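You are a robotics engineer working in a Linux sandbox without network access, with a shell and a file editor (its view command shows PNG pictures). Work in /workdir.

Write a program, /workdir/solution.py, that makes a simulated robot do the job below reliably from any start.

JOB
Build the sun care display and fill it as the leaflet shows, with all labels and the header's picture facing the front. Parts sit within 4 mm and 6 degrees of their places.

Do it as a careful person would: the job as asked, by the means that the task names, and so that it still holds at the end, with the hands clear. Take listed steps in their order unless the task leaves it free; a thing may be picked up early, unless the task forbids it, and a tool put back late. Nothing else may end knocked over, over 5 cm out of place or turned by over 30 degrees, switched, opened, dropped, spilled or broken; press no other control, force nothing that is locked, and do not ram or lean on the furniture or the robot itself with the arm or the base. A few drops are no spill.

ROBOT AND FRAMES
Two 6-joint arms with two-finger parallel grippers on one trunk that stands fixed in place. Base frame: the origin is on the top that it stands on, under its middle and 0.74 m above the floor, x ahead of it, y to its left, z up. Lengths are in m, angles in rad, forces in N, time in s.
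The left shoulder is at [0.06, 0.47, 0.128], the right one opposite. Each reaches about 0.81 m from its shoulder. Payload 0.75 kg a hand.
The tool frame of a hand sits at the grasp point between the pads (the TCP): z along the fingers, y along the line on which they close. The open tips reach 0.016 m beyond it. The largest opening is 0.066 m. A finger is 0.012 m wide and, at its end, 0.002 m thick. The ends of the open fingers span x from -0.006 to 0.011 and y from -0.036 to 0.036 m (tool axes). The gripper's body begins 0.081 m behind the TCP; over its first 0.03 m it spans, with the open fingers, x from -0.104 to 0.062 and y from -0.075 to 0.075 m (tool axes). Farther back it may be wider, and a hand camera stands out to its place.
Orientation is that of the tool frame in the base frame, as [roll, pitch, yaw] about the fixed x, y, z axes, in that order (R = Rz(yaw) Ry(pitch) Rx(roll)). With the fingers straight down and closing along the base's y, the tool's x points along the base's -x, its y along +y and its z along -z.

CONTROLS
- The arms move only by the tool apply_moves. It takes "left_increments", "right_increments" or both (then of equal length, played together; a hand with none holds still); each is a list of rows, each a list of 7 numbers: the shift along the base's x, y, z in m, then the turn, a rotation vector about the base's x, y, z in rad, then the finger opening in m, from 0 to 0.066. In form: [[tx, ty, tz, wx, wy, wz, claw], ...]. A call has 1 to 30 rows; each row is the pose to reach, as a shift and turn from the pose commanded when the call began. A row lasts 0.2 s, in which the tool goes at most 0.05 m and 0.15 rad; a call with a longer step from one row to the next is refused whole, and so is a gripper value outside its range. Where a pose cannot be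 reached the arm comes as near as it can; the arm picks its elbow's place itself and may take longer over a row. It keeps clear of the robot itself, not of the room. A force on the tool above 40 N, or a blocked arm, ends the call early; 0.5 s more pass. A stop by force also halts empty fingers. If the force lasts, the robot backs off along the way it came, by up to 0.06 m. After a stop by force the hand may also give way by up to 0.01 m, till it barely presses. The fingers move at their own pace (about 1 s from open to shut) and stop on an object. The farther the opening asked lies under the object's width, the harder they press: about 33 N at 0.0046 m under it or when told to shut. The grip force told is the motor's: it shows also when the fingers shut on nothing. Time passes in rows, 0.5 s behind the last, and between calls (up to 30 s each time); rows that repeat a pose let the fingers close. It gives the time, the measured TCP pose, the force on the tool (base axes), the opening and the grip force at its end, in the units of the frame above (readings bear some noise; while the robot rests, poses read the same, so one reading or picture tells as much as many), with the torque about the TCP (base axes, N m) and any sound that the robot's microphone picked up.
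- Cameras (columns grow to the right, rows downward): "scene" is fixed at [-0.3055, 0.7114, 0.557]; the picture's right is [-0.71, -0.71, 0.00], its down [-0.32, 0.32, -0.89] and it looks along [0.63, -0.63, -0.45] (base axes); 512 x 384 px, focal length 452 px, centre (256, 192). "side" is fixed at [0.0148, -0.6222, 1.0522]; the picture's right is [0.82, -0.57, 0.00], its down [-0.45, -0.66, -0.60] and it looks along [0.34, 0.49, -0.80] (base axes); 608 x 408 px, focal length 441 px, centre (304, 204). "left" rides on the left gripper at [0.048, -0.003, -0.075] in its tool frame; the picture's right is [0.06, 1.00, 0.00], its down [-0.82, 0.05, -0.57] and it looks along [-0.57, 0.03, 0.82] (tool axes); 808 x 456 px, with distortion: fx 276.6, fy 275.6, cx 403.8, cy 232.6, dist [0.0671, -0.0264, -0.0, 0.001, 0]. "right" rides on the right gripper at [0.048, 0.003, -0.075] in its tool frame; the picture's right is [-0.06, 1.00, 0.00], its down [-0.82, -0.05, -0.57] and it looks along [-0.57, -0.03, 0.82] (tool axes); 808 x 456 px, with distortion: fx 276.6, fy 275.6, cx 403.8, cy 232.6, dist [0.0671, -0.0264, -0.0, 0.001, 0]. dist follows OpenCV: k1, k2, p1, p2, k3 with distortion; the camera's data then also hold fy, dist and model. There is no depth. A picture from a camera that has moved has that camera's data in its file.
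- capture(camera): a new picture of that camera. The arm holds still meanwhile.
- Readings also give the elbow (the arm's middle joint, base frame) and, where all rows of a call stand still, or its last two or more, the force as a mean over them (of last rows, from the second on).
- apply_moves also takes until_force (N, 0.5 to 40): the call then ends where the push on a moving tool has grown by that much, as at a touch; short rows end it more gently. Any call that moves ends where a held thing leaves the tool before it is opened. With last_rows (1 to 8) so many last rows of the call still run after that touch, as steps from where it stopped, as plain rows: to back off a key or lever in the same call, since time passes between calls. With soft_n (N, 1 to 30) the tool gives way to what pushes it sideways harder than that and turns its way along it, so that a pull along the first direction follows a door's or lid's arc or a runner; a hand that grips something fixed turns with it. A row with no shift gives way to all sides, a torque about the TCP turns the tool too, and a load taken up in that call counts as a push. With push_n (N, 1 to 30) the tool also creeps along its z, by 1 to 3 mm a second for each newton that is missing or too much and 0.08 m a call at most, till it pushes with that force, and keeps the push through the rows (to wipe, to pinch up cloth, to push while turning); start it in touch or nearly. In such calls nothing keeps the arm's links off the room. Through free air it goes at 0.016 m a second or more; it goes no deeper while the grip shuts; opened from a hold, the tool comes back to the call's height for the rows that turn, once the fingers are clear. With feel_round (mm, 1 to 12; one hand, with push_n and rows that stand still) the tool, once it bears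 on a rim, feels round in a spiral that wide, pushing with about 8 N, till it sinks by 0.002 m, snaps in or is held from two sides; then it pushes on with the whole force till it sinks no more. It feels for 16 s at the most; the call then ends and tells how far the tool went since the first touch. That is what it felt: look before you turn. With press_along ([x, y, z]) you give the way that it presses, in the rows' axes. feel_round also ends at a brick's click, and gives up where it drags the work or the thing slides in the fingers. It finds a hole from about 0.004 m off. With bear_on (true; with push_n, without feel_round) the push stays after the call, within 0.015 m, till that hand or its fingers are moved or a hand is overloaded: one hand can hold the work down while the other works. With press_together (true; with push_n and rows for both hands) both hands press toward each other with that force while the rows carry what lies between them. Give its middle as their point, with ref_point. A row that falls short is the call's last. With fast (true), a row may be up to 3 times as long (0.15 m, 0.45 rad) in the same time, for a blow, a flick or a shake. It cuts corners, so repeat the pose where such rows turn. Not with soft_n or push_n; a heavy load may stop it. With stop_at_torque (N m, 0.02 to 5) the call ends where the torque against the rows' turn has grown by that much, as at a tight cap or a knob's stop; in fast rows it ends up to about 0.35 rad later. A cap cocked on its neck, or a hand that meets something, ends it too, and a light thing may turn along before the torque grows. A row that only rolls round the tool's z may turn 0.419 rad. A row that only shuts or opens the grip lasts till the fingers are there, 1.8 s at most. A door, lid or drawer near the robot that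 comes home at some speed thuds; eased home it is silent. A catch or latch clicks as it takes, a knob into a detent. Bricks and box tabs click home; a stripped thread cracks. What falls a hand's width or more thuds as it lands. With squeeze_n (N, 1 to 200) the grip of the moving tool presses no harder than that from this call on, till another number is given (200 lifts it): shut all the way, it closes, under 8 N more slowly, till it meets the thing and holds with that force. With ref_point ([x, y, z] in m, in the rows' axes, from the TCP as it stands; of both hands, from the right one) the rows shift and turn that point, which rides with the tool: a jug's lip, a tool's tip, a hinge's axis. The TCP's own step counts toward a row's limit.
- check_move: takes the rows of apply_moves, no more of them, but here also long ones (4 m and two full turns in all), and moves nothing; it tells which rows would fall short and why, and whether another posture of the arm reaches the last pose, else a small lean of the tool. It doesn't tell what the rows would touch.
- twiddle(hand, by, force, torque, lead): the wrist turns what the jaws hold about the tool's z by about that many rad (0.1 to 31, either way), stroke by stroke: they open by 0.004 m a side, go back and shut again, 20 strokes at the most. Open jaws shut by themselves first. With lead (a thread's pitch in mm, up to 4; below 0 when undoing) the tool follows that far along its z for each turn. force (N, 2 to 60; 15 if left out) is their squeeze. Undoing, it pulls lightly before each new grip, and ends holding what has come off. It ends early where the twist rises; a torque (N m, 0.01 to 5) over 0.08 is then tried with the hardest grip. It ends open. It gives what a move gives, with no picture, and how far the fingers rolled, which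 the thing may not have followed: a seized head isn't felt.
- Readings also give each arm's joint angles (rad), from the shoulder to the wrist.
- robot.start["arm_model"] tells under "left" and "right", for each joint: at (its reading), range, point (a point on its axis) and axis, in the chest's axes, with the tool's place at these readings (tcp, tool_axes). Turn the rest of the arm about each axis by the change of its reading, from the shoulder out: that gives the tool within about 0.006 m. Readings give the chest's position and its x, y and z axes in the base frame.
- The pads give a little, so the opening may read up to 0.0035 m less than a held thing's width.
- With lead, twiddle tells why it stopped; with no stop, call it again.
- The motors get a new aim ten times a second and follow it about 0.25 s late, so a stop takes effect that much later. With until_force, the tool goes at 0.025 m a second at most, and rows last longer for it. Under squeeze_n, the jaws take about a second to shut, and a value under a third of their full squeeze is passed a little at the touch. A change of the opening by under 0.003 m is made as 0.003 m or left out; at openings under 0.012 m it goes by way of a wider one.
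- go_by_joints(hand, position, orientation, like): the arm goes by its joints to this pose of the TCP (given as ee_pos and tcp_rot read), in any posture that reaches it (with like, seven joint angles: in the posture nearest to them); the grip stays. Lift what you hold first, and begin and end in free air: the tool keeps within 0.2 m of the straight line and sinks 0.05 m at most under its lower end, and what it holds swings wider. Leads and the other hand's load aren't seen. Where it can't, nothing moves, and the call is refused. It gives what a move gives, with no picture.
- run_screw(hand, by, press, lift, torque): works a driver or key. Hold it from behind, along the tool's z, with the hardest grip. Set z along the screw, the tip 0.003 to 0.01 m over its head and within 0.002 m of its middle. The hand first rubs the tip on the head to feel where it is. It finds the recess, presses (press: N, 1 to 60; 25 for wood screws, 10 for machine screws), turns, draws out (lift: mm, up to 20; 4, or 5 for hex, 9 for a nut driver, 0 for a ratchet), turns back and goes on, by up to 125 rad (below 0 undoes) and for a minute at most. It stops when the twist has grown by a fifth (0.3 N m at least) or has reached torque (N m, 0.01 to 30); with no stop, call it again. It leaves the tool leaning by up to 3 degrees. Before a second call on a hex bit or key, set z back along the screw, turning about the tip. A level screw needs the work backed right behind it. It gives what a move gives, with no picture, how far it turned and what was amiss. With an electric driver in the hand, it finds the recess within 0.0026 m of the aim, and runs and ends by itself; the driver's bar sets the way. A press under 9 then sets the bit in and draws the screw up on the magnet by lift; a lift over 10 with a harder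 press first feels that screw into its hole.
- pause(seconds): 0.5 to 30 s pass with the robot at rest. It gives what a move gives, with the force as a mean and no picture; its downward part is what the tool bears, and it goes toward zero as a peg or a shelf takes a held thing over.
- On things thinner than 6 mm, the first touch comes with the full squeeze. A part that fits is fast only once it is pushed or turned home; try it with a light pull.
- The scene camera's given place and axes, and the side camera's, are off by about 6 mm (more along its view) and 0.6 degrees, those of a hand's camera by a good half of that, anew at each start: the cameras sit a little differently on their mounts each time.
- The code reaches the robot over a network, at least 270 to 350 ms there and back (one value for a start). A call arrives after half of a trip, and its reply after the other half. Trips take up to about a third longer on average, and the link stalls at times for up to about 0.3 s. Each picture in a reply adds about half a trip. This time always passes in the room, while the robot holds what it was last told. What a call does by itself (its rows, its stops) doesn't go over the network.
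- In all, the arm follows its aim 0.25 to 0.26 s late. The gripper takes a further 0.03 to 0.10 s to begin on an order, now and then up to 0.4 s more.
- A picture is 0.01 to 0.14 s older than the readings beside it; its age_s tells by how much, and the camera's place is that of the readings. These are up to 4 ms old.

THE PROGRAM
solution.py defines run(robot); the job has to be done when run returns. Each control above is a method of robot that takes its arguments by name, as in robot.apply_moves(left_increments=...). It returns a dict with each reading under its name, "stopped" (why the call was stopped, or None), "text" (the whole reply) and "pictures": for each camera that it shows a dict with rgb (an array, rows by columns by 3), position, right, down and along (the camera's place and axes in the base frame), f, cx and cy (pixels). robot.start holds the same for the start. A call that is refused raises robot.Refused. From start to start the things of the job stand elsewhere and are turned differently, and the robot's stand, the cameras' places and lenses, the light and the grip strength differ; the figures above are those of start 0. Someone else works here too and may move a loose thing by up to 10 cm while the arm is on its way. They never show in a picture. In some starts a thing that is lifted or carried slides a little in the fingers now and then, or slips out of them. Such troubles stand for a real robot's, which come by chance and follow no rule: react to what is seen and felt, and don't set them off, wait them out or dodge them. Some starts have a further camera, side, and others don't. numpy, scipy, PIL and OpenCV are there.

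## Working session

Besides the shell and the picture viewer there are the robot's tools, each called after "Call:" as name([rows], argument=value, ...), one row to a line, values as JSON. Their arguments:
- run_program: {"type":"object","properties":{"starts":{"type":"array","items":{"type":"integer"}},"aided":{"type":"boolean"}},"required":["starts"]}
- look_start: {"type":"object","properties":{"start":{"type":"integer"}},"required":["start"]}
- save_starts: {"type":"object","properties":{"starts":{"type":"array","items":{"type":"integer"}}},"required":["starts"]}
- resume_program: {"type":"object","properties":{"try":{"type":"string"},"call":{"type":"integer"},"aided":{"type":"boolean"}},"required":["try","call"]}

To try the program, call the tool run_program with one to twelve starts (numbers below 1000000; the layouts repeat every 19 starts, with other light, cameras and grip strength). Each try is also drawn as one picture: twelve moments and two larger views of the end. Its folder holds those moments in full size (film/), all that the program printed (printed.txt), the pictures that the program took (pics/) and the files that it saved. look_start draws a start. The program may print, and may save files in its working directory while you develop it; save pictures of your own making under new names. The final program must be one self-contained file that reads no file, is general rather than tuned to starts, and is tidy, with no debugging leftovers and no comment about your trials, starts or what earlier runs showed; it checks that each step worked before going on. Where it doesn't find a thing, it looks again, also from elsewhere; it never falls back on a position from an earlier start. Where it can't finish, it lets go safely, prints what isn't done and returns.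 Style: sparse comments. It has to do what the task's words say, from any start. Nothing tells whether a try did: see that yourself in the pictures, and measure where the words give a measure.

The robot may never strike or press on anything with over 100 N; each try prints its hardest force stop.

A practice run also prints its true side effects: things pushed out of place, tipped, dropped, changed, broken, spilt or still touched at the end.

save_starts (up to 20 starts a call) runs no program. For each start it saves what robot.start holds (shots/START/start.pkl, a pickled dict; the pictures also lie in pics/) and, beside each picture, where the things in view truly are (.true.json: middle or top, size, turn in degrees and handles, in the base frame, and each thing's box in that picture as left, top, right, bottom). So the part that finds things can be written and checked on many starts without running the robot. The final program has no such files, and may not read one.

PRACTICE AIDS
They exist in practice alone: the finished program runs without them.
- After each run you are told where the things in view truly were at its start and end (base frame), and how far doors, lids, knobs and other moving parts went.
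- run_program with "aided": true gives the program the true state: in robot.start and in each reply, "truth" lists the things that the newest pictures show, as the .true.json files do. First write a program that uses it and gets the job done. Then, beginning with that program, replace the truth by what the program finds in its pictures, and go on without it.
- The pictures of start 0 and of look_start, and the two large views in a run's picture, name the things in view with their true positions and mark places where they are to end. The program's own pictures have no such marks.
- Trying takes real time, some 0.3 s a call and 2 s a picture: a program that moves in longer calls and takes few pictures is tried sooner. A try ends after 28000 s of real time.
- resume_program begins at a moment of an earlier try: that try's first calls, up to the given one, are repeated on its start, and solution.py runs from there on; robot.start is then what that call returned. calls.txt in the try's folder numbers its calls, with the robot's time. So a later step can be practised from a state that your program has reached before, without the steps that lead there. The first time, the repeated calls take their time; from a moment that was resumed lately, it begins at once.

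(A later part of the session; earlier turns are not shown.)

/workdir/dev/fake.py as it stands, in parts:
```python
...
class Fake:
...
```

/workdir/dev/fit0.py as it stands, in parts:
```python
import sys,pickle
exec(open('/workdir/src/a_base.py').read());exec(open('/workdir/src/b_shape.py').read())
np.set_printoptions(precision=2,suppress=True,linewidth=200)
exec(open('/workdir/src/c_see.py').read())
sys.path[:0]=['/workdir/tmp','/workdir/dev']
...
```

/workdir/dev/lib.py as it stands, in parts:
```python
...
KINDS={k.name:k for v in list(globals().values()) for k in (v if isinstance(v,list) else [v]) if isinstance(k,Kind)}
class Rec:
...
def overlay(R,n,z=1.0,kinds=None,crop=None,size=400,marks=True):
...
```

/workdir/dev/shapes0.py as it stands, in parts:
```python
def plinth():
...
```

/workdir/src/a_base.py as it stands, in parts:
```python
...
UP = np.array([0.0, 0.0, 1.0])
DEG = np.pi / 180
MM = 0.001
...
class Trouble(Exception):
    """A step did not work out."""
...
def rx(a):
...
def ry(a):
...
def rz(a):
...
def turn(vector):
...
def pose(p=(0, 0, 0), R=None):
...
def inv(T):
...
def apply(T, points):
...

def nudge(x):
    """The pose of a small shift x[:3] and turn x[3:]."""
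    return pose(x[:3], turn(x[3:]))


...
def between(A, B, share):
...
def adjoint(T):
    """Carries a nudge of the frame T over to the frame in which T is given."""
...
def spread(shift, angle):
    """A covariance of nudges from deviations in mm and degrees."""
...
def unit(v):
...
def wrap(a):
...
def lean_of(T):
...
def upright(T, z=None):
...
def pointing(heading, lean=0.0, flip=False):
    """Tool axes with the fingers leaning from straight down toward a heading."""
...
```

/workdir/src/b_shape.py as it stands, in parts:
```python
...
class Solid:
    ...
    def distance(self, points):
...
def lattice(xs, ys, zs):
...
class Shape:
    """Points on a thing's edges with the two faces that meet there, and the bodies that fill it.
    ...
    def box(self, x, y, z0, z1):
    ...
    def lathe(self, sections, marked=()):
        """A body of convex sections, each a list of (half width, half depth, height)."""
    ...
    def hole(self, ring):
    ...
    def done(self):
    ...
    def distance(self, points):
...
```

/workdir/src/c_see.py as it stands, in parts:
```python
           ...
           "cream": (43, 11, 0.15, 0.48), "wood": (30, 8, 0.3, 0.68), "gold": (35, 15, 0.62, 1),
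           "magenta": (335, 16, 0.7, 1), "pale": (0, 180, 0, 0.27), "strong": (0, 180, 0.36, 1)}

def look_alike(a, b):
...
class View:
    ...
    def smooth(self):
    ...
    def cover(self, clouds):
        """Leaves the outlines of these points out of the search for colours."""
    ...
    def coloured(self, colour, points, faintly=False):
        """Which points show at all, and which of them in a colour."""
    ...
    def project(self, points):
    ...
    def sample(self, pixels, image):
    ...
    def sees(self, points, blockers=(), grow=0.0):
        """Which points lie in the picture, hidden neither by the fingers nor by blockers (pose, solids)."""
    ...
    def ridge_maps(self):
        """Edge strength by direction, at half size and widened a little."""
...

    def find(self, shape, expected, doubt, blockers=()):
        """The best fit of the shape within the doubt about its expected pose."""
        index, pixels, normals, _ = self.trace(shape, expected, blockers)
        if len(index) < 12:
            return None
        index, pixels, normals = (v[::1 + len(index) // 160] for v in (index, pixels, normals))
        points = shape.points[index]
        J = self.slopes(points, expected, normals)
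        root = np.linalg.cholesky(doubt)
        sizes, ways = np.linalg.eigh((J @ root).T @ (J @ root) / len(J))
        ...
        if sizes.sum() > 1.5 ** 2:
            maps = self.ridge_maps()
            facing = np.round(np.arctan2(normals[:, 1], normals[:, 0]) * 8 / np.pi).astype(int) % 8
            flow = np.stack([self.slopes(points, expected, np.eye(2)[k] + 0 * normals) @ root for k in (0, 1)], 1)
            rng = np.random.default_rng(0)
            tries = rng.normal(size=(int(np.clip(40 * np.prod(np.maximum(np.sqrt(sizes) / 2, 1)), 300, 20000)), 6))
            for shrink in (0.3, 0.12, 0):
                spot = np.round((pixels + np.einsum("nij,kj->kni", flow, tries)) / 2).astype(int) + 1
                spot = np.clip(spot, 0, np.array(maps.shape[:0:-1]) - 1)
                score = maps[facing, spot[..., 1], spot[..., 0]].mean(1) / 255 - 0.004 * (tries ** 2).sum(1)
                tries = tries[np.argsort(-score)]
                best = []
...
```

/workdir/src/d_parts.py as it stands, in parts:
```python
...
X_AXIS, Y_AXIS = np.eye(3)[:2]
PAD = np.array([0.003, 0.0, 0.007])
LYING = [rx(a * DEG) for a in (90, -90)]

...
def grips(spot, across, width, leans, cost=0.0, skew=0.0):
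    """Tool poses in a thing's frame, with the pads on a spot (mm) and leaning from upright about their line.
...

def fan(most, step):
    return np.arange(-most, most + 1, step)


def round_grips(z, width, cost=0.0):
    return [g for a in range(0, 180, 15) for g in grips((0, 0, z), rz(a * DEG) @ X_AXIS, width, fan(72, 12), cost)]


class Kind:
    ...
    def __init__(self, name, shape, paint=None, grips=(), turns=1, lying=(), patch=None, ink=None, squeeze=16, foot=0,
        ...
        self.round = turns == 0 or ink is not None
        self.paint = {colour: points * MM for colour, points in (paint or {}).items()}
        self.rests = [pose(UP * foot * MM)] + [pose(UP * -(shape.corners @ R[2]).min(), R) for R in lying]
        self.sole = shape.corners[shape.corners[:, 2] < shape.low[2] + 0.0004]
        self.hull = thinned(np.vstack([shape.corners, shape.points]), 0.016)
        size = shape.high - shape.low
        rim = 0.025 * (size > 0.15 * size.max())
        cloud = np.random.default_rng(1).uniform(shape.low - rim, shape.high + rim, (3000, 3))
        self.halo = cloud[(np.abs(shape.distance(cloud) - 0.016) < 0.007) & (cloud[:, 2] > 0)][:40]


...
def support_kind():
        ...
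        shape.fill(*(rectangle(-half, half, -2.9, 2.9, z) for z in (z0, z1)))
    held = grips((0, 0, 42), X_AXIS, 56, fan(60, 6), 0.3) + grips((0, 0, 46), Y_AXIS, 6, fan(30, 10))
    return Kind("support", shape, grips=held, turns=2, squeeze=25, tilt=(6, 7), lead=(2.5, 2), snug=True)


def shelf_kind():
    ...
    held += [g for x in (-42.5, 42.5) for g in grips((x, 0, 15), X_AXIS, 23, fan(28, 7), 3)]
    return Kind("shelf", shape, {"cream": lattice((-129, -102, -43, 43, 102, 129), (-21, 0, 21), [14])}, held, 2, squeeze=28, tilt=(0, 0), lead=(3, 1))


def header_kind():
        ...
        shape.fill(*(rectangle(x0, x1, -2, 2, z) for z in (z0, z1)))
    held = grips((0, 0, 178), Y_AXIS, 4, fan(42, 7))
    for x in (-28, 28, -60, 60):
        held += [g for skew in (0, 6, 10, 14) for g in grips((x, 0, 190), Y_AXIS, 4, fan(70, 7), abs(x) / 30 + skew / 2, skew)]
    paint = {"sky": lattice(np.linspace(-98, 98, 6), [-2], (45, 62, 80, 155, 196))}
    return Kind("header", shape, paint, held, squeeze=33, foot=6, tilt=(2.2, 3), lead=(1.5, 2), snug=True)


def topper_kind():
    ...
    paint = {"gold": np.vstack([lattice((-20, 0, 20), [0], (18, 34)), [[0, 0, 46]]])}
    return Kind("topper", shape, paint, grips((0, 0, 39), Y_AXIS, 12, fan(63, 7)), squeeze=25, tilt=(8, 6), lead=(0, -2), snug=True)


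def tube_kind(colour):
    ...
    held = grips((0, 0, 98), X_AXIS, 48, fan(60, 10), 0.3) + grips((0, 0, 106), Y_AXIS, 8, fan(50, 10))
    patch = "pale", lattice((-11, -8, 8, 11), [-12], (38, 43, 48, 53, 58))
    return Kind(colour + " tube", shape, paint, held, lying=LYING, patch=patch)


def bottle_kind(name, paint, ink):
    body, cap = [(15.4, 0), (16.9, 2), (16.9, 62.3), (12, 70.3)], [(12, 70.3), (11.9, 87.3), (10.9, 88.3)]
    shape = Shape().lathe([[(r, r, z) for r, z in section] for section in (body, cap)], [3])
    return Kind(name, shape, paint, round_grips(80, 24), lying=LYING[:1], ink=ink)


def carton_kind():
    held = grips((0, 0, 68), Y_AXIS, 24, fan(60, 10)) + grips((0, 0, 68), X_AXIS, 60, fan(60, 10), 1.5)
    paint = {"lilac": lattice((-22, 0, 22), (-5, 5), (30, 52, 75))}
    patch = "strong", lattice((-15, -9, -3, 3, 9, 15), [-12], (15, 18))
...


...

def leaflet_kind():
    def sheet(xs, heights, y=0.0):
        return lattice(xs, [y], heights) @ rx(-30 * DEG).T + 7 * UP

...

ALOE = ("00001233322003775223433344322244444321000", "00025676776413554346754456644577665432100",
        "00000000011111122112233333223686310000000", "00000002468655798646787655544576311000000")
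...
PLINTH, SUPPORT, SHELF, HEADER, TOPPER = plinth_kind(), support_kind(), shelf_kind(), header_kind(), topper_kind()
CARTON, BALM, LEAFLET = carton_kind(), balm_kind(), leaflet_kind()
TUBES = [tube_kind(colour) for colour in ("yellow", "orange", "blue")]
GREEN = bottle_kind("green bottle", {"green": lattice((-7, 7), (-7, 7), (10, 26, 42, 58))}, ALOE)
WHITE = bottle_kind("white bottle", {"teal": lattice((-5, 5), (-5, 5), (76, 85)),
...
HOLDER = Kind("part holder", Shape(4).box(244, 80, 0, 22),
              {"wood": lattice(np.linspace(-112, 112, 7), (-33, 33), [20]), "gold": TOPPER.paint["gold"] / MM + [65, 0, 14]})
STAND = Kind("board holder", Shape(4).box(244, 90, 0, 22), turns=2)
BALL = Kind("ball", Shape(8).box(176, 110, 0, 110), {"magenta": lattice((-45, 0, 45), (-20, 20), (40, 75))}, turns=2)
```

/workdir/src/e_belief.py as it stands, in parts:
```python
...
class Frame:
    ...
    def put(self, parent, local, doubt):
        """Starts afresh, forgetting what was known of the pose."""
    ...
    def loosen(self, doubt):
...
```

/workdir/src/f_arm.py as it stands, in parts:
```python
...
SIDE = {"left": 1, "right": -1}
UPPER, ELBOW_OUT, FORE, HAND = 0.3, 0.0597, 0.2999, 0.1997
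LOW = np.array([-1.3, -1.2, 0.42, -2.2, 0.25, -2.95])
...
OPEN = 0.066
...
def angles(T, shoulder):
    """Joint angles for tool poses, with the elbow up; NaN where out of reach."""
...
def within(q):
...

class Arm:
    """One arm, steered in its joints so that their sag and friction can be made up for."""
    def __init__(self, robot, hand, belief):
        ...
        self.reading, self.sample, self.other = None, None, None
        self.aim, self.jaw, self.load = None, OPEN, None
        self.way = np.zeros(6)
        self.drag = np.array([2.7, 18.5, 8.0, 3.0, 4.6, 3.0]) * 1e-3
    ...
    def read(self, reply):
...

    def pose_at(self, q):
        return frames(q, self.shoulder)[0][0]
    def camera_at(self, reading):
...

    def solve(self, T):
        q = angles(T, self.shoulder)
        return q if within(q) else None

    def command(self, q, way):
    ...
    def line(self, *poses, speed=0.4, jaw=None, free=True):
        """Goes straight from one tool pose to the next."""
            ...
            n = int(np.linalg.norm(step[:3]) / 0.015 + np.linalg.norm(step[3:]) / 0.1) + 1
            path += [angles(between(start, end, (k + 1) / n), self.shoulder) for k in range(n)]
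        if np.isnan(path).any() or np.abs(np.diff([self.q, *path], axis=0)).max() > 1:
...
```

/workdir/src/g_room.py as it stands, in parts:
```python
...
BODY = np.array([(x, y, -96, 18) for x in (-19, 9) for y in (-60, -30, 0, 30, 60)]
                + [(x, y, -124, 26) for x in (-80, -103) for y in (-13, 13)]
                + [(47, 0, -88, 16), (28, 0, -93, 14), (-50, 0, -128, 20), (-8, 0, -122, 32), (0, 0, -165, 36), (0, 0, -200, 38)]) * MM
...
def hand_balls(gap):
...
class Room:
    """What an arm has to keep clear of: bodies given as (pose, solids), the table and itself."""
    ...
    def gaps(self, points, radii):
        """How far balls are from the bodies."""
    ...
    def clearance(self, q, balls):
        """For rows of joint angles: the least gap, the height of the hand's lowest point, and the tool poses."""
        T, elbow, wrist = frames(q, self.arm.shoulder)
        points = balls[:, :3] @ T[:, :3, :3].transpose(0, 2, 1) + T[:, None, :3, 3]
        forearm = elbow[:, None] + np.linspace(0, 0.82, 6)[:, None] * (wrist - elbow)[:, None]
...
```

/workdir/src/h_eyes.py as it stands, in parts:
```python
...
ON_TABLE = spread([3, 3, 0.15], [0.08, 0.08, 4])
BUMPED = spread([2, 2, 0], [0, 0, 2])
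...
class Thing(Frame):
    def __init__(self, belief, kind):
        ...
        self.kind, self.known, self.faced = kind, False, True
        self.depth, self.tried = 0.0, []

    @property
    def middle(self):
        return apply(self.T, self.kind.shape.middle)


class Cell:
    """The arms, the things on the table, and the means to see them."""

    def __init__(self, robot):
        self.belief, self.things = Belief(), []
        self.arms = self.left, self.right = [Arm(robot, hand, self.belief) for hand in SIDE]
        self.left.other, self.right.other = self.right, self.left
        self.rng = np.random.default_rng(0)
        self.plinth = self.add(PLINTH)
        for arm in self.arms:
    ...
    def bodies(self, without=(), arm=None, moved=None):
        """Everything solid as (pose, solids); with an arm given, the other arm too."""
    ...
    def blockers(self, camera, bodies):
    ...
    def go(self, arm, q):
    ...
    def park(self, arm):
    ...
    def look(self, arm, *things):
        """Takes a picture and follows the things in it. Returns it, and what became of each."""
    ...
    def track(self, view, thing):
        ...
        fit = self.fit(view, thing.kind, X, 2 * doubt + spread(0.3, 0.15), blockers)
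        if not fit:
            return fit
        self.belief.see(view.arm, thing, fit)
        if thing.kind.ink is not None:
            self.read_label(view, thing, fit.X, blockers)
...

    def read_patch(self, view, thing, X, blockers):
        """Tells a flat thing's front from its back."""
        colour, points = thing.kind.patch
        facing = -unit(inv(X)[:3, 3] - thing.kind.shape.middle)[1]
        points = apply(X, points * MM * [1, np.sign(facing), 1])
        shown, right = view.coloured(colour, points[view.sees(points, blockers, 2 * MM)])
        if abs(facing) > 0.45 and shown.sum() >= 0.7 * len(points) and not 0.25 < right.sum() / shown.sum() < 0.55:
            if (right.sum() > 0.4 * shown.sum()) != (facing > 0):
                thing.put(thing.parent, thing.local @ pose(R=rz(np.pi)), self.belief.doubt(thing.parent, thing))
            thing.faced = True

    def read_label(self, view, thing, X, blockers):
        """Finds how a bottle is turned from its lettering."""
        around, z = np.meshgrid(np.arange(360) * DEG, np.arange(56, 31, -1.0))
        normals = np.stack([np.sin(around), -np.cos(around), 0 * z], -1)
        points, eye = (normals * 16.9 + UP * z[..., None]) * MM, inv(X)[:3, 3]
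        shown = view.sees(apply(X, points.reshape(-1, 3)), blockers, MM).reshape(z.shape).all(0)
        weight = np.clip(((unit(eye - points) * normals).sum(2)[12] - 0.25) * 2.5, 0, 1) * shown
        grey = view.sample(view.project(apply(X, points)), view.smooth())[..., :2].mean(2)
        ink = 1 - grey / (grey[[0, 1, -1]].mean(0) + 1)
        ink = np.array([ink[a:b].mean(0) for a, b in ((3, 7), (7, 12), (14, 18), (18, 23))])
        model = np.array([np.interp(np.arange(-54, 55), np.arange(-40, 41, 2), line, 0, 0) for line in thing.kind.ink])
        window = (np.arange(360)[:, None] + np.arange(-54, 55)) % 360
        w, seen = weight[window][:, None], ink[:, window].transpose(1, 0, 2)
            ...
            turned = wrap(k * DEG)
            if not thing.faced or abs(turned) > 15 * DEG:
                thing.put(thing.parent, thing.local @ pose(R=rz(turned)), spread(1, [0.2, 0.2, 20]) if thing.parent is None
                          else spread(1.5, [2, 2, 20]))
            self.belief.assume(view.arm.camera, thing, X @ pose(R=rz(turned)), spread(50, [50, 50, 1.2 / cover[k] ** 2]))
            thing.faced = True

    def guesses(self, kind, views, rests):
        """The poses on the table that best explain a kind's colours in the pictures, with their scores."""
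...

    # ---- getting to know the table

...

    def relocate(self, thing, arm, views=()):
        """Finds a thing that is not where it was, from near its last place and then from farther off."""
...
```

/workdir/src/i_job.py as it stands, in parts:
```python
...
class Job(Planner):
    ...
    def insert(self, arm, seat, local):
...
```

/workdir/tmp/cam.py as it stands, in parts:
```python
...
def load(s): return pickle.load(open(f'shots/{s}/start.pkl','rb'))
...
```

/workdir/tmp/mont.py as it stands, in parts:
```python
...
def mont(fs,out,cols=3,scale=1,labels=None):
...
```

View /workdir/tmp/a.png

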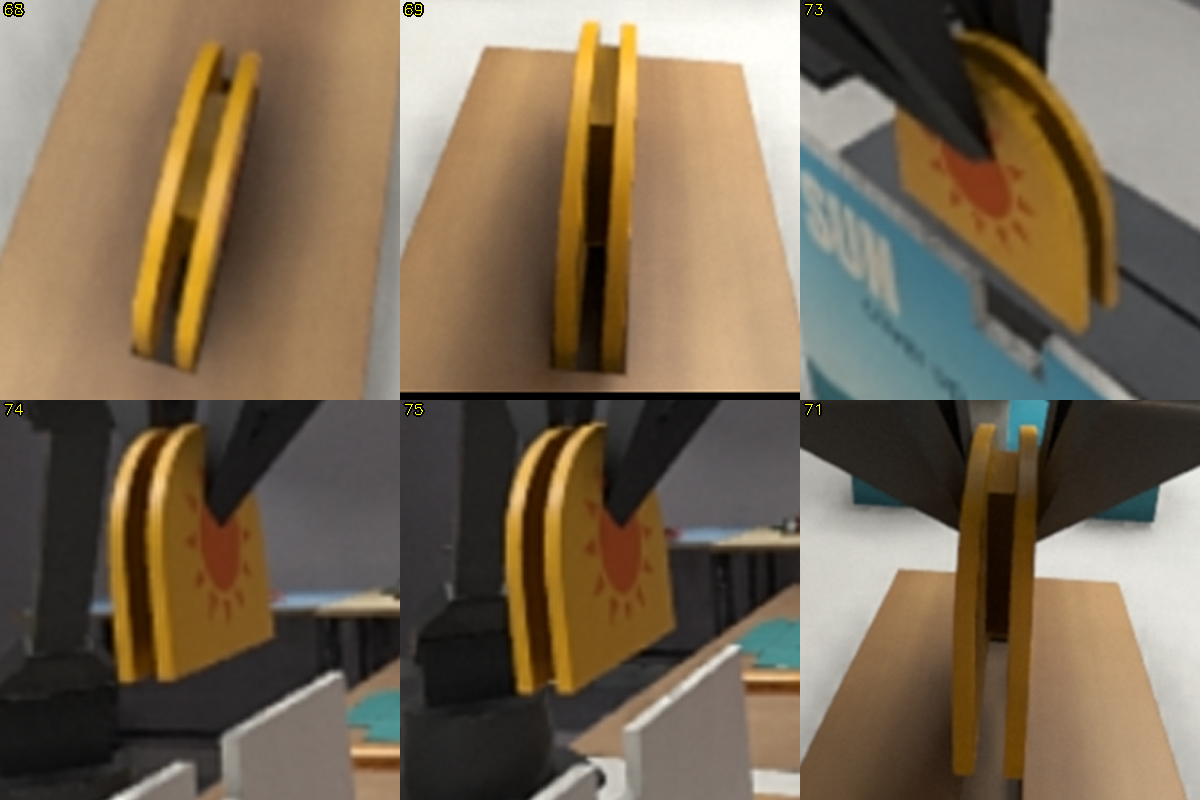

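```bash
cd /workdir && cat > tmp/hg.py <<'E'
exec(open('/workdir/dev/lib.py').read())
from fake import Fake,truth
r=Fake(0);j=Job(r);t=[t for t in r.start['truth'] if t['name'].startswith('header')][0];s=[t for t in r.start['truth'] if t['name'].startswith('slotted board')][0];p=[t for t in r.start['truth'] if t['name'].startswith('display plinth')][0]
print(r.start['arm_model']['left']['range'])
T=pose([*s['centre'][:2],.006],rz(t['yaw']*DEG)@rx(2.2*DEG));S=pose([*p['centre'][:2],0],rz(-np.pi/2))@pose([0,.07,.0064])
for a in j.arms:
    best=[]
    for z in range(60,200,10):
      for x in range(-100,101,10):
        for G,_,w,c in grips((x,0,z),Y_AXIS,4,fan(100,5)):
            own=(HEADER.shape.distance(apply(G,BODY[:,:3]))-BODY[:,3]).min()
            if own<.003: continue
            d=[np.linalg.norm(apply(X@G,[0,0,-HAND])-a.shoulder) for X in (T,T@pose(UP*.02),S)]
            best.append((max(d),*d,x,z,np.degrees(np.arccos(-G[2,2]))*np.sign(G[0,2]),G[2,0]))
    np.set_printoptions(precision=3)
    print(a.hand);print(np.array(sorted(best)[:5]));print(np.array(sorted(b for b in best if abs(b[4])<30)[:5]))
E
python3 tmp/hg.py
```

```text
[[-3.05433, 3.05433], [-1.81514, 1.22173], [0.0, 0.0], [0.03491, 3.10669], [-3.05433, 3.05433], [-1.8326, 2.19911], [-3.05433, 3.05433]]
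left
[[  0.596   0.596   0.596   0.377 -40.     80.     75.     -0.966]
 [  0.596   0.596   0.596   0.377 -40.     70.     75.     -0.966]
 [  0.597   0.596   0.597   0.377 -40.     90.     75.     -0.966]
 [  0.597   0.597   0.596   0.377 -40.     60.     75.     -0.966]
 [  0.597   0.596   0.597   0.378 -40.    100.     75.     -0.966]]
[[  0.611   0.605   0.611   0.448   0.    190.     55.      0.819]
 [  0.611   0.605   0.611   0.456   0.    180.     50.      0.766]
 [  0.612   0.606   0.612   0.458 -10.    170.     45.      0.707]
 [  0.612   0.606   0.612   0.451 -10.    180.     50.      0.766]
 [  0.612   0.606   0.612   0.444 -10.    190.     55.      0.819]]
right
[[  0.598   0.598   0.598   0.422 100.    120.    -90.     -1.   ]
 [  0.598   0.598   0.598   0.422 100.    130.    -90.      1.   ]
 [  0.598   0.598   0.598   0.422 100.    120.    -90.      1.   ]
 [  0.598   0.598   0.598   0.422 100.    130.    -90.     -1.   ]
 [  0.598   0.598   0.598   0.422 100.    110.    -90.     -1.   ]]
[[  0.724   0.719   0.724   0.531  20.    190.    -55.      0.819]
 [  0.733   0.728   0.733   0.538  10.    190.    -55.      0.819]
 [  0.735   0.73    0.735   0.54   20.    180.    -50.      0.766]
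 [  0.738   0.732   0.738   0.543  20.    190.    -50.      0.766]
 [  0.742   0.737   0.742   0.545   0.    190.    -55.      0.819]]
```

```bash
cd /workdir && cat > tmp/tex.py <<'E'
exec(open('/workdir/dev/lib.py').read())
ims=[]
for run in ('017_start8','017_start4','017_start1','018_start3','018_start2','018_start6'):
    R=Rec(run)
    for kind in ('carton','lip balm'):
        fs=sorted([f for f in R.fits if f['kind']==kind and f['ok']],key=lambda f:f['X'][2,3])[:2 if kind=='carton' else 1]
        for f in fs:
            keep=R.fits;R.fits=[f];ims.append((kind,overlay(R,f['n'],1,None,[55,1],200,False)));R.fits=keep
mont([i for k,i in sorted(ims,key=lambda a:a[0])],'tmp/a.png',6,1)
E
python3 tmp/tex.py
```

```text
(no output)
```

View /workdir/tmp/a.png

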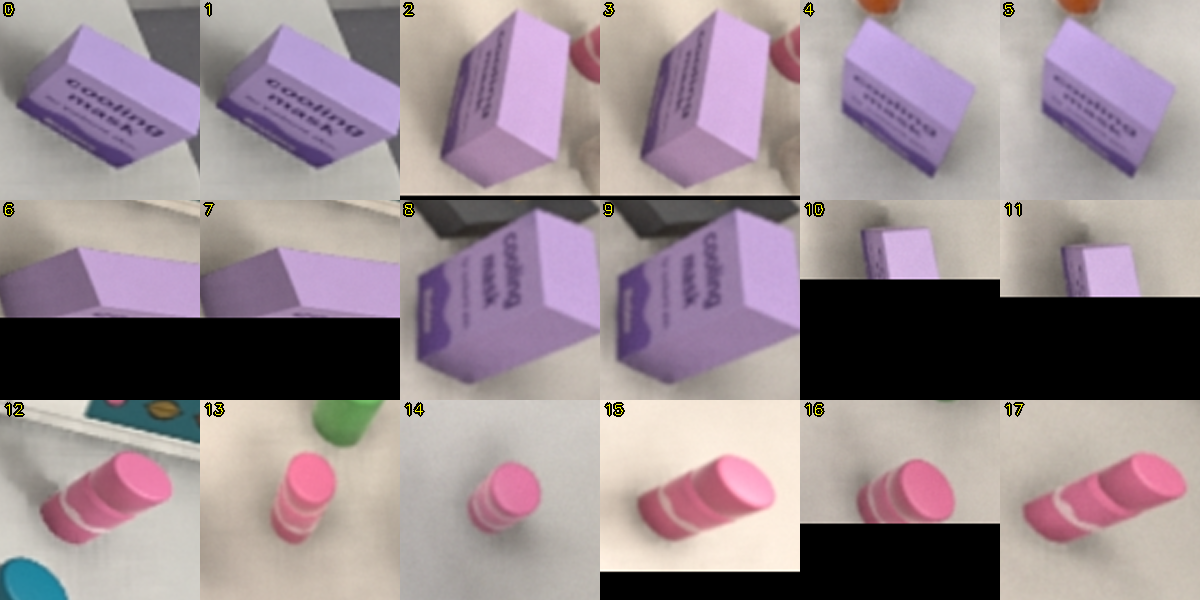

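```bash
cd /workdir && cp -r src tmp/src_018 && cat > tmp/ed.py <<'E'
class F:
    def __init__(s,p): s.p='/workdir/'+p;s.s=open(s.p).read()
    def rep(s,a,b,n=1):
        assert s.s.count(a)==n,(s.s.count(a),a)
        s.s=s.s.replace(a,b);s.w();return s
    def cut(s,a,b,new):
        i=s.s.index(a);j=s.s.index(b,i) if b else len(s.s);s.s=s.s[:i]+new+s.s[j:];s.w();return s
    def w(s): open(s.p,'w').write(s.s)
E
python3 - <<'E'
import sys;sys.path.insert(0,'tmp')
from ed import F
f=F('src/c_see.py')
f.rep("np.maximum(np.sqrt(sizes) / 2, 1)","np.sqrt(np.maximum(sizes / 4, 1))")
f.rep('''    def find(self, shape''','''    def ridge(self, pixels, runs):
        """How much of an edge there is at pixels, running in given directions."""
        maps = self.ridge_maps()
        facing = np.round(np.arctan2(runs[..., 0], -runs[..., 1]) * 8 / np.pi).astype(int) % 8
        spot = np.clip(np.round(pixels / 2).astype(int) + 1, 0, np.array(maps.shape[:0:-1]) - 1)
        return maps[facing, spot[..., 1], spot[..., 0]] / 255

    def find(self, shape''')
f.cut('''            maps = self.ridge_maps()
            facing = np.round(np.arctan2(normals''','            flow =','')
f.cut('''                spot = np.round((pixels + np''','                tries = tries[np.argsort','''                score = self.ridge(pixels + np.einsum("nij,kj->kni", flow, tries), normals[:, ::-1] * [-1, 1]).mean(1)
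                score -= 0.004 * (tries ** 2).sum(1)
''')
f.rep('"pale": (0, 180, 0, 0.27), "strong": (0, 180, 0.36, 1)}','"pale": (0, 180, 0, 0.27)}')

f=F('src/d_parts.py')
f.cut('LYING = [','def fan(','''LYING = [rx(90 * DEG)]
GRIP = np.dtype([("pose", float, (4, 4)), ("width", float), ("cost", float)])


def grips(spot, across, width, leans, cost=0.0, rise=0.0):
    """Tool poses in a thing's frame, with the pads on a spot (mm) and leaning from upright about their line.

    A rise moves the spot toward the side that the hand comes from, for a thin thing that lies flat.
    """
    found = []
    for lean in leans:
        for flip in (1, -1):
            z, y = turn(across * lean * DEG) @ -UP, across * flip
            T = pose((spot - rise * unit(z * [1, 1, 0])) * MM, np.c_[np.cross(y, z), y, z]) @ pose(-PAD)
            found.append((T, width * MM, cost + min((lean / 60) ** 2, 2) + 0.3 * (lean * flip > 0)))
    return found


''')
f.cut('def round_grips(','        self.paint = {colour','''def round_grips(z, width, leans, cost=0.0):
    return [g for a in range(0, 180, 15) for g in grips((0, 0, z), rz(a * DEG) @ X_AXIS, width, leans, cost)]


SLANTS = -70, -55, -40, 40, 55, 70


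class Kind:
    """What is known of a kind of thing; lengths are given in mm.

    paint: points by colour. turns: in how many turns it looks right, 0 for any. lying: how it may lie after a fall.
    patch: points on a mark of the front, plain points to compare, and how many times paler the mark is.
    ink: how dark the lines of a round label are along their length. foot: how high it stands at first.
    tilt, lead: how far it is tipped (degrees) and held back to find its hole. snug: it seldom goes straight in.
    """

    def __init__(self, name, shape, paint=None, grips=(), turns=1, lying=(), patch=None, ink=None, squeeze=16, foot=0,
                 tilt=(5, 5), lead=(1.5, 1.5), snug=False):
        self.name, self.shape, self.turns = name, shape.done(), turns
        self.grips, self.patch, self.squeeze = np.array(list(grips), GRIP), patch, squeeze
        self.tilt, self.lead, self.snug = np.array(tilt, float), np.array(lead, float), snug
        self.ink = ink and np.array([list(line) for line in ink], float)
        self.round = turns == 0 or ink is not None
''')
f.rep('''        self.rests = [pose(UP * foot * MM)] + [pose(UP * -(shape.corners @ R[2]).min(), R) for R in lying]
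''','''        self.rests = np.array([pose(UP * foot * MM + shape.middle * UP)] + [pose(R=R) for R in lying]) @ pose(-shape.middle)
''')
f.rep('''grips((0, 0, 46), Y_AXIS, 6, fan(30, 10))
    return Kind("support", shape, grips=held, turns=2, squeeze=25,''','''grips((0, 0, 46), Y_AXIS, 6, fan(30, 10))
    held += grips((0, 0, 40), X_AXIS, 56, SLANTS, 3, rise=7.2)
    return Kind("support", shape, None, held, 2, LYING, squeeze=25,''')
f.rep('''    return Kind("shelf", shape, {"cream": lattice((-129, -102, -43, 43, 102, 129), (-21, 0, 21), [14])}, held, 2, squeeze=28, tilt=(0, 0), lead=(3, 1))''',
'''    paint = {"cream": lattice((-129, -102, -43, 43, 102, 129), (-21, 0, 21), [14])}
    return Kind("shelf", shape, paint, held, 2, squeeze=28, tilt=(0, 0), lead=(3, 1))''')
f.cut('    held = grips((0, 0, 178)','    paint = {"sky"','''    held = grips((0, 0, 178), Y_AXIS, 4, fan(56, 7))
    held += [g for x in (-28, 28, -60, 60) for g in grips((x, 0, 190), Y_AXIS, 4, fan(70, 7), abs(x) / 20)]
''')
f.rep('''    return Kind("topper", shape, paint, grips((0, 0, 39), Y_AXIS, 12, fan(63, 7)), squeeze=25,''','''    held = grips((0, 0, 39), Y_AXIS, 12, fan(63, 7)) + grips((0, 0, 21), X_AXIS, 60, SLANTS, 3, rise=4.5)
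    return Kind("topper", shape, paint, held, 2, LYING, squeeze=25,''')
f.cut('''    patch = "pale", lattice''','\n\ndef bottle_kind','''    held += [g for a in fan(40, 10) for g in grips((0, 0, 36), rz(a * DEG) @ X_AXIS, 33, SLANTS, 5)]
    patch = lattice((-11, -8, 8, 11), [-12], (38, 43, 48, 53, 58)), lattice((-12, -6, 6, 12), [-5], (92, 96)), 2.5
    return Kind(colour + " tube", shape, paint, held, lying=[LYING[0] @ rz(a * DEG) for a in (-30, 0, 30)], patch=patch)
''')
f.rep('''    return Kind(name, shape, paint, round_grips(80, 24), lying=LYING[:1], ink=ink)''','''    held = round_grips(80, 24, fan(72, 12)) + round_grips(52, 34, SLANTS, 2.5)
    return Kind(name, shape, paint, held, lying=LYING, ink=ink)''')
f.cut('''    paint = {"lilac"''','\n\ndef leaflet_kind','''    held += grips((0, 0, 46), X_AXIS, 60, SLANTS + (-135, 135), 3) + grips((0, 0, 46), Y_AXIS, 24, (-135, 135), 3)
    paint = {"lilac": lattice((-22, 0, 22), (-5, 5), (8, 30, 52, 74))}
    patch = *(lattice((-24, -20, 20, 24), [-12], z) for z in ((4, 8), (74, 78))), 0.45
    return Kind("carton", Shape().box(59.7, 23.8, 0, 82.2), paint, held, lying=LYING + [ry(90 * DEG)], patch=patch, squeeze=14)


def balm_kind():
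    shape = Shape().lathe([[(r, r, z) for r, z in ((11.2, 0), (11.7, 1), (11.7, 40), (11.9, 42), (11.9, 69.3), (10.9, 70.3))]])
    paint = {"pink": lattice((-4, 4), (-4, 4), (6, 34, 52, 64))}
    patch = *(lattice((-3, 0, 3), [-11.6], np.arange(z, z + 13)) for z in (14, 45)), 1.2
    held = round_grips(59, 24, fan(72, 12)) + round_grips(42, 24, SLANTS, 2.5)
    return Kind("lip balm", shape, paint, held, turns=0, lying=LYING, patch=patch)
''')
f.rep('''"gold": TOPPER.paint["gold"] / MM + [65, 0, 14]})''','''"gold": TOPPER.paint["gold"] / MM + [65, 0, 14]})''')
f.rep('''{"green": lattice((-7, 7), (-7, 7), (10, 26, 42, 58))}, ALOE)''','''{"green": lattice((-7, 7), (-7, 7), (10, 26, 42, 58))}, ALOE)''')

f=F('src/f_arm.py')
f.rep("UPPER, ELBOW_OUT, FORE, HAND = 0.3, 0.0597, 0.2999, 0.1997","UPPER, ELBOW_OUT, FORE, HAND, STRETCH = 0.3, 0.0597, 0.2999, 0.1997, 0.6005")
f.rep('''class Arm:''','''def eased(tools, shoulder, pivot=PAD):
    """Tool poses, tipped about a point of the tool just so far that the arm reaches them, and the angles that took."""
    out = np.array(tools).reshape(-1, 4, 4)
    centre = out[:, :3, :3] @ pivot + out[:, :3, 3]
    lever, home = out[:, :3, :3] @ (-UP * HAND - pivot), shoulder - centre
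    a, b = np.linalg.norm(lever, axis=1), np.linalg.norm(home, axis=1)
    now, most = (np.arccos(np.clip(v / (a * b), -1, 1)) for v in ((lever * home).sum(1), (a * a + b * b - STRETCH ** 2) / 2))
    angle = np.maximum(now - most, 0)
    out[:, :3, :3] = Rotation.from_rotvec(unit(np.cross(lever, home)) * angle[:, None]).as_matrix() @ out[:, :3, :3]
    out[:, :3, 3] = centre - out[:, :3, :3] @ pivot
    return out.reshape(np.shape(tools)), angle.reshape(np.shape(tools)[:-2])


class Arm:''')
f.rep('''    def solve(self, T):
        q = angles(T, self.shoulder)
        return q if within(q) else None
''','''    def nearest(self, T):
        """Joint angles for a tool pose, which may lean a little if it is too far out."""
        T, angle = eased(T, self.shoulder, self.load.local[:3, 3] if self.load else PAD)
        return angles(T, self.shoulder) * (1 if angle < 0.3 else np.nan)

    def solve(self, T):
        q = self.nearest(T)
        return q if within(q) else None
''')
f.rep("path += [angles(between(start, end, (k + 1) / n), self.shoulder) for k in range(n)]","path += [self.nearest(between(start, end, (k + 1) / n)) for k in range(n)]")
f.rep("        self.aim, self.jaw, self.load = None, OPEN, None\n","        self.aim, self.jaw, self.load, self.width = None, OPEN, None, 0.0\n")
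f.rep('''    def pose_at(self, q):''','''    @property
    def holding(self):
        return self.load is not None and self.gap > max(0.3 * self.width, 0.0012)

    def pose_at(self, q):''')

f=F('src/h_eyes.py')
f.rep("        self.depth, self.tried = 0.0, []\n","        self.depth, self.tried, self.fallen, self.missed, self.home = 0.0, [], False, False, None\n")
f.rep('''        return apply(self.T, self.kind.shape.middle)
''','''        return apply(self.T, self.kind.shape.middle)

    @property
    def standing(self):
        return lean_of(self.T) < 0.3

    def turn_by(self, R):
        """Swaps sides or ends that look alike."""
        X = pose(self.kind.shape.middle, R) @ pose(-self.kind.shape.middle)
        A = adjoint(inv(X))
        self.put(self.parent, self.local @ X, A @ self.belief.doubt(self.parent, self) @ A.T)
''')
f.cut('    def read_patch(','    def read_label(','''    def read_patch(self, view, thing, X, blockers):
        """Tells a thing's front from its back, and after a fall its top from its foot."""
        kind = thing.kind
        eye = unit(inv(X)[:3, 3] - kind.shape.middle)
        side = rz(np.arctan2(eye[0], -eye[1]) if kind.round else np.pi * (eye[1] > 0))
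        patches = [apply(X, points @ side.T * MM) for points in kind.patch[:2]]
        if (eye @ side)[1] > -0.45 or min(view.sees(points, blockers, MM).mean() for points in patches) < 0.9:
            return
        mark, plain = (view.sample(view.project(points), view.smooth()).reshape(-1, 3).min(1).mean() for points in patches)
        contrast = np.log((mark + 1) / (plain + 1)) / np.log(kind.patch[2])
        if contrast > 0.5:
            thing.turn_by(side)
        elif contrast < -0.5 and kind in (CARTON, BALM) and thing.fallen:
            thing.turn_by(side @ ry(np.pi))
        elif contrast < 0.3 and not kind.round:
            thing.turn_by(side @ rz(np.pi))
            if thing.fallen and kind is CARTON:
                return
        else:
            return
        thing.faced, thing.fallen = True, False

''')
f.rep('''            if not thing.faced or abs(turned) > 15 * DEG:
                thing.put(thing.parent, thing.local @ pose(R=rz(turned)), spread(1, [0.2, 0.2, 20]) if thing.parent is None
                          else spread(1.5, [2, 2, 20]))
''','''            if not thing.faced or abs(turned) > 15 * DEG:
                thing.turn_by(rz(turned))
                thing.loosen(spread(0, [0, 0, 20]))
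''')
f.rep('''        if not fit:
            return fit
        self.belief.see''','''        if not fit:
            return fit
        thing.missed = False
        self.belief.see''')
f.cut('    def guesses(','    # ---- getting to know','''    def relief(self):
        """A function that tells how high the known things stand at given points."""
        top, cell = np.zeros((500, 700), np.float32), 0.003
        for corners in sorted((apply(T, s.corners) for T, solids in self.bodies() for s in solids), key=lambda c: c[:, 2].max()):
            outline = np.round(corners[:, 1::-1] / cell + [350, 150]).astype(np.int32)
            cv2.fillConvexPoly(top, cv2.convexHull(outline), float(corners[:, 2].max()))
        return lambda p: top[tuple(np.clip(np.round(p[..., k] / cell).astype(int) + o, 0, top.shape[k] - 1)
                                   for k, o in enumerate((150, 350)))]

    def likeness(self, kind, T, eyes):
        """How well poses explain a kind's colours in the pictures, or its edges if it has no colour."""
        total = 0
        for view, back in eyes:
            X, value = back @ T, 0
            for colour, points in kind.paint.items():
                shown, right = view.coloured(colour, apply_all(X, points))
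                value = value + (right.mean(1) - 0.5 * shown.mean(1)) / len(kind.paint)
            if kind.paint:
                value -= 0.6 * view.coloured(kind.colour, apply_all(X, kind.halo))[1].mean(1)
            else:
                a, b = (view.project(apply_all(X, points)) for points in kind.rim)
                value = view.ridge(a, b - a).mean(1) - 0.15
            if kind in (HEADER, LEAFLET):
                value *= (X[:, :3, 1] * X[:, :3, 3]).sum(1) > 0
            total = total + np.maximum(value, -0.15)
        return total

    def seeds(self, kind, rests, eyes, near, height):
        """Rows of x, y, yaw, two tilts and a rest from which to start a search."""
        if not kind.paint:
            spots = near[:2] + self.rng.normal(0, 0.05, (60000, 2))
            return np.c_[spots, self.rng.uniform(-np.pi, np.pi, 60000), np.zeros((60000, 2)), self.rng.random(60000) < 0.9]
        seeds, grid = [np.zeros((0, 6))], lattice(np.arange(-0.08, 0.8, 0.008), np.arange(-0.75, 0.72, 0.008), [0])
        grid[:, 2] = height(grid)
        for k, rest in enumerate(rests):
            for anchor in apply(rest, self.rng.permutation(kind.paint[kind.colour])[:3]):
                lift = anchor[2] - min(apply(rest, kind.hull)[:, 2].min(), 0)
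                votes = [view.coloured(kind.colour, apply(back, grid + UP * lift)) for view, back in eyes]
                votes = np.maximum(sum(1.3 * right - 0.3 * shown for shown, right in votes), 0) ** 2
                if votes.any():
                    spots = grid[self.rng.choice(len(grid), 900, p=votes / votes.sum())]
                    yaw = self.rng.uniform(-np.pi, np.pi, 900)
                    spots -= Rotation.from_rotvec(yaw[:, None] * UP).apply(anchor)
                    seeds.append(np.c_[spots[:, :2], yaw, np.zeros((900, 2)), np.full(900, k)])
        return np.vstack(seeds)

    def guesses(self, kind, views, near=None):
        """The poses that best explain the pictures, with their scores.

        A thing that was lost near a point may lie on its side or on other things; else it stands on the table.
        """
        eyes = [(view, inv(view.arm.camera_at(view.reading))) for view in views]
        alike = [t for t in self.things if t.known and t.kind.paint and kind.paint and look_alike(kind.colour, t.kind.colour)]
        for view, back in eyes:
            view.cover([apply(back @ t.T, t.kind.shape.corners) for t in alike])
        fallen = near is not None
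        rests, height = (kind.rests, self.relief()) if fallen else (kind.rests[:1], lambda p: 0)
        core, room = kind.shape.middle + 0.94 * (kind.hull - kind.shape.middle), Room(self.right, self.bodies())

        def poses(x):
            R = Rotation.from_euler("zxy", x[:, 2:5]).as_matrix()
            T = np.tile(np.eye(4), (len(x), 1, 1))
            T[:, :3, :3], T[:, :2, 3] = R, x[:, :2]
            T = T @ rests[x[:, 5].astype(int)]
            if fallen:
                points = apply_all(T, core)
                T[:, 2, 3] += (height(points) - apply_all(T, kind.hull)[..., 2]).max(1)
            return T

        def score(x):
            T = poses(x)
            middles = (T @ np.r_[kind.shape.middle, 1])[:, :3]
            return np.c_[self.likeness(kind, T, eyes) - 0.3 * np.hypot(*x[:, 3:5].T) - 9 * (room.gaps(middles, 0) < 0), middles]

        x, value = self.seeds(kind, rests, eyes, near, height), []
        for size in (1, 0.8, 0.6, 0.35, 0.2, 0) if len(x) else ():
            scores, best = np.vstack([score(part) for part in np.array_split(x, 1 + len(x) // 4000)]), []
            for k in np.argsort(-scores[:, 0])[:600]:
                if len(best) < 8 and all(np.linalg.norm(scores[k, 1:] - scores[b, 1:]) > 0.03 or x[k, 5] != x[b, 5] or
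                                         (x[k, 5] or not kind.round) and abs(wrap(x[k, 2] - x[b, 2])) > 0.6 for b in best):
                    best.append(k)
            value, x = scores[best, 0], x[best]
            if size:
                step = self.rng.normal(size=(80 * len(x), 6)) * size * [0.014, 0.014, 0.25, 0.25, 0.25, 0]
                step[:, 3:5] *= fallen & (self.rng.random((len(step), 1)) < 0.4)
                x = np.vstack([x, np.repeat(x, 80, 0) + step])
        for view in views:
            view.cover([])
        return [(v, poses(row[None])[0]) for v, row in zip(value, x) if v > 0.12]

    def search(self, thing, views, near=None):
        """Looks for a thing anywhere in these pictures."""
        kind, thing.known, best = thing.kind, False, (0, None, False)
        cameras = [view.arm.camera_at(view.reading) for view in views]
        for value, T in self.guesses(kind, views, near)[:5]:
            stands, A, fits = lean_of(T) < 0.03, adjoint(pose(R=T[:3, :3].T)), []
            doubt = A @ (spread([6, 6, 1], [0.4, 0.4, 8]) if stands else spread([6, 6, 4], 8)) @ A.T
            doubt += spread(0, [2 * (kind is HEADER), 0, 0])
            for k in np.argsort([np.linalg.norm(camera[:3, 3] - T[:3, 3]) for camera in cameras]):
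                shake, B = spread(10, 2.5), adjoint(inv(T) @ self.plinth.T)
                if kind is not PLINTH:
                    shake = B @ self.belief.doubt(views[k].arm.camera, self.plinth) @ B.T
                fit = self.fit(views[k], kind, inv(cameras[k]) @ T, doubt + 2 * shake, self.blockers(cameras[k], self.bodies()))
                if fit is not None:
                    fits.append((fit.merit, cameras[k] @ fit.X) if fit else (0, T))
                if len(fits) == 3:
                    break
            merit, found = max(fits, key=lambda f: f[0], default=(0, T))
            total = value + 2 * sum(f[0] for f in fits)
            if (merit > 0 or kind is BALL) and total > best[0]:
                best = total, upright(found, T[2, 3]) if stands else found, stands
        _, T, stands = best
        if T is None:
            return False
        thing.put(None, T, ON_TABLE + spread(0, [2 * (kind is HEADER), 0, 0]) if stands else spread(3, 5))
        thing.known, thing.missed, thing.tried, thing.depth = True, False, [], 0.0
        thing.fallen |= not thing.standing
        thing.faced = kind.ink is None and (kind.patch is None or kind is BALM and not thing.fallen)
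        return True

''')
f.cut('    def relocate(',None,'''    def watch(self, view, near):
        """Notes which loose things near a point are no longer where they were."""
        for thing in self.things:
            if thing.known and thing.parent is None and thing.kind not in (PLINTH, LEAFLET, BALL):
                if 0 < np.linalg.norm(thing.middle - near) < 0.22:
                    thing.loosen(BUMPED / 16)
                    if self.track(view, thing) is False:
                        thing.missed = True

    def relocate(self, thing, may_lie=True):
        """Finds a thing that is not where it was, from near its last place and then from farther off."""
        near, views, thing.known = thing.middle * [1, 1, 0], [], False
        arm = min((a for a in self.arms if a.load is None), key=lambda a: np.linalg.norm(a.shoulder - near))
        heading = self.rng.uniform(-np.pi, np.pi)
        for attempt in range(14):
            if arm.other.load is None:
                arm = arm.other if attempt in (6, 10) else arm
                self.park(arm.other)
            room, heading = Room(arm, self.bodies((), arm)), heading + 2.2
            for k in range(300):
                way, out = rz(heading + self.rng.normal(0, 0.01 * k)) @ X_AXIS, self.rng.uniform(0.03, 0.14 + 0.001 * k)
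                spot = near + self.rng.normal(0, 0.012 * attempt, 3) * [1, 1, 0] - way * out + UP * self.rng.uniform(0.19, 0.31)
                q = arm.solve(pose(spot, pointing(np.arctan2(way[1], way[0]), self.rng.uniform(0, 3 * out))))
                if q is not None and room.clearance(q, hand_balls(OPEN))[0][0] > 0.04:
                    self.go(arm, q)
                    views.append(self.look(arm, *[self.plinth] * self.plinth.known)[0])
                    self.watch(views[-1], near)
                    break
            if len(views) >= 3 and self.search(thing, views[-5:], near if may_lie else None):
                return
        raise Trouble(f"the {thing.kind.name} is nowhere to be seen")
''')
f=F('src/a_base.py')
f.rep('''def nudge(x):''','''def apply_all(poses, points):
    return points @ poses[:, :3, :3].transpose(0, 2, 1) + poses[:, None, :3, 3]


def nudge(x):''')
f=F('src/g_room.py')
f.rep("balls[:, :3] @ T[:, :3, :3].transpose(0, 2, 1) + T[:, None, :3, 3]","apply_all(T, balls[:, :3])")
f=F('src/d_parts.py')
f.rep('''        self.rests =''','''        self.colour = next(iter(self.paint), None)
        self.rests =''')
f.rep('''        size = shape.high - shape.low
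        rim = 0.025 * (size > 0.15 * size.max())
        cloud = np.random.default_rng(1).uniform(shape.low - rim, shape.high + rim, (3000, 3))
''','''        front = np.flatnonzero(shape.points[:, 1] < shape.low[1] + 1e-4)[::3]
        self.rim = [(shape.points + step * shape.along)[front] * [1, 0, 1] for step in (0, MM)]
        size = shape.high - shape.low
        margin = 0.025 * (size > 0.15 * size.max())
        cloud = np.random.default_rng(1).uniform(shape.low - margin, shape.high + margin, (3000, 3))
''')
E
python3 -c "
exec(open('/workdir/dev/lib.py').read())
for k in KINDS.values(): print(k.name,len(k.grips),len(k.hull),k.shape.middle*1e3,k.rests[0][:3,3]*1e3,len(k.rim[0]))"
```

```text
plinth 0 183 [ 0.  0. 14.] [0. 0. 0.] 54
support 68 16 [ 0.  0. 35.] [0. 0. 0.] 42
shelf 166 110 [0. 0. 7.] [0. 0. 0.] 48
header 202 56 [  0.    0.  102.5] [0. 0. 6.] 73
topper 50 14 [ 0.    0.   26.27] [0. 0. 0.] 34
carton 72 40 [ 0.   0.  41.1] [0. 0. 0.] 32
lip balm 456 40 [ 0.    0.   35.15] [0. 0. 0.] 5
leaflet 0 131 [  0.   95.  132.1] [  0. -95.   0.] 24
yellow tube 156 59 [ 0.   0.  56.1] [0. 0. 0.] 2
orange tube 156 59 [ 0.   0.  56.1] [0. 0. 0.] 2
blue tube 156 59 [ 0.   0.  56.1] [0. 0. 0.] 2
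green bottle 456 52 [ 0.    0.   44.15] [0. 0. 0.] 7
white bottle 456 52 [ 0.    0.   44.15] [0. 0. 0.] 7
part holder 0 80 [ 0.  0. 11.] [0. 0. 0.] 45
board holder 0 88 [ 0.  0. 11.] [0. 0. 0.] 45
ball 0 96 [ 0.  0. 55.] [0. 0. 0.] 24
```

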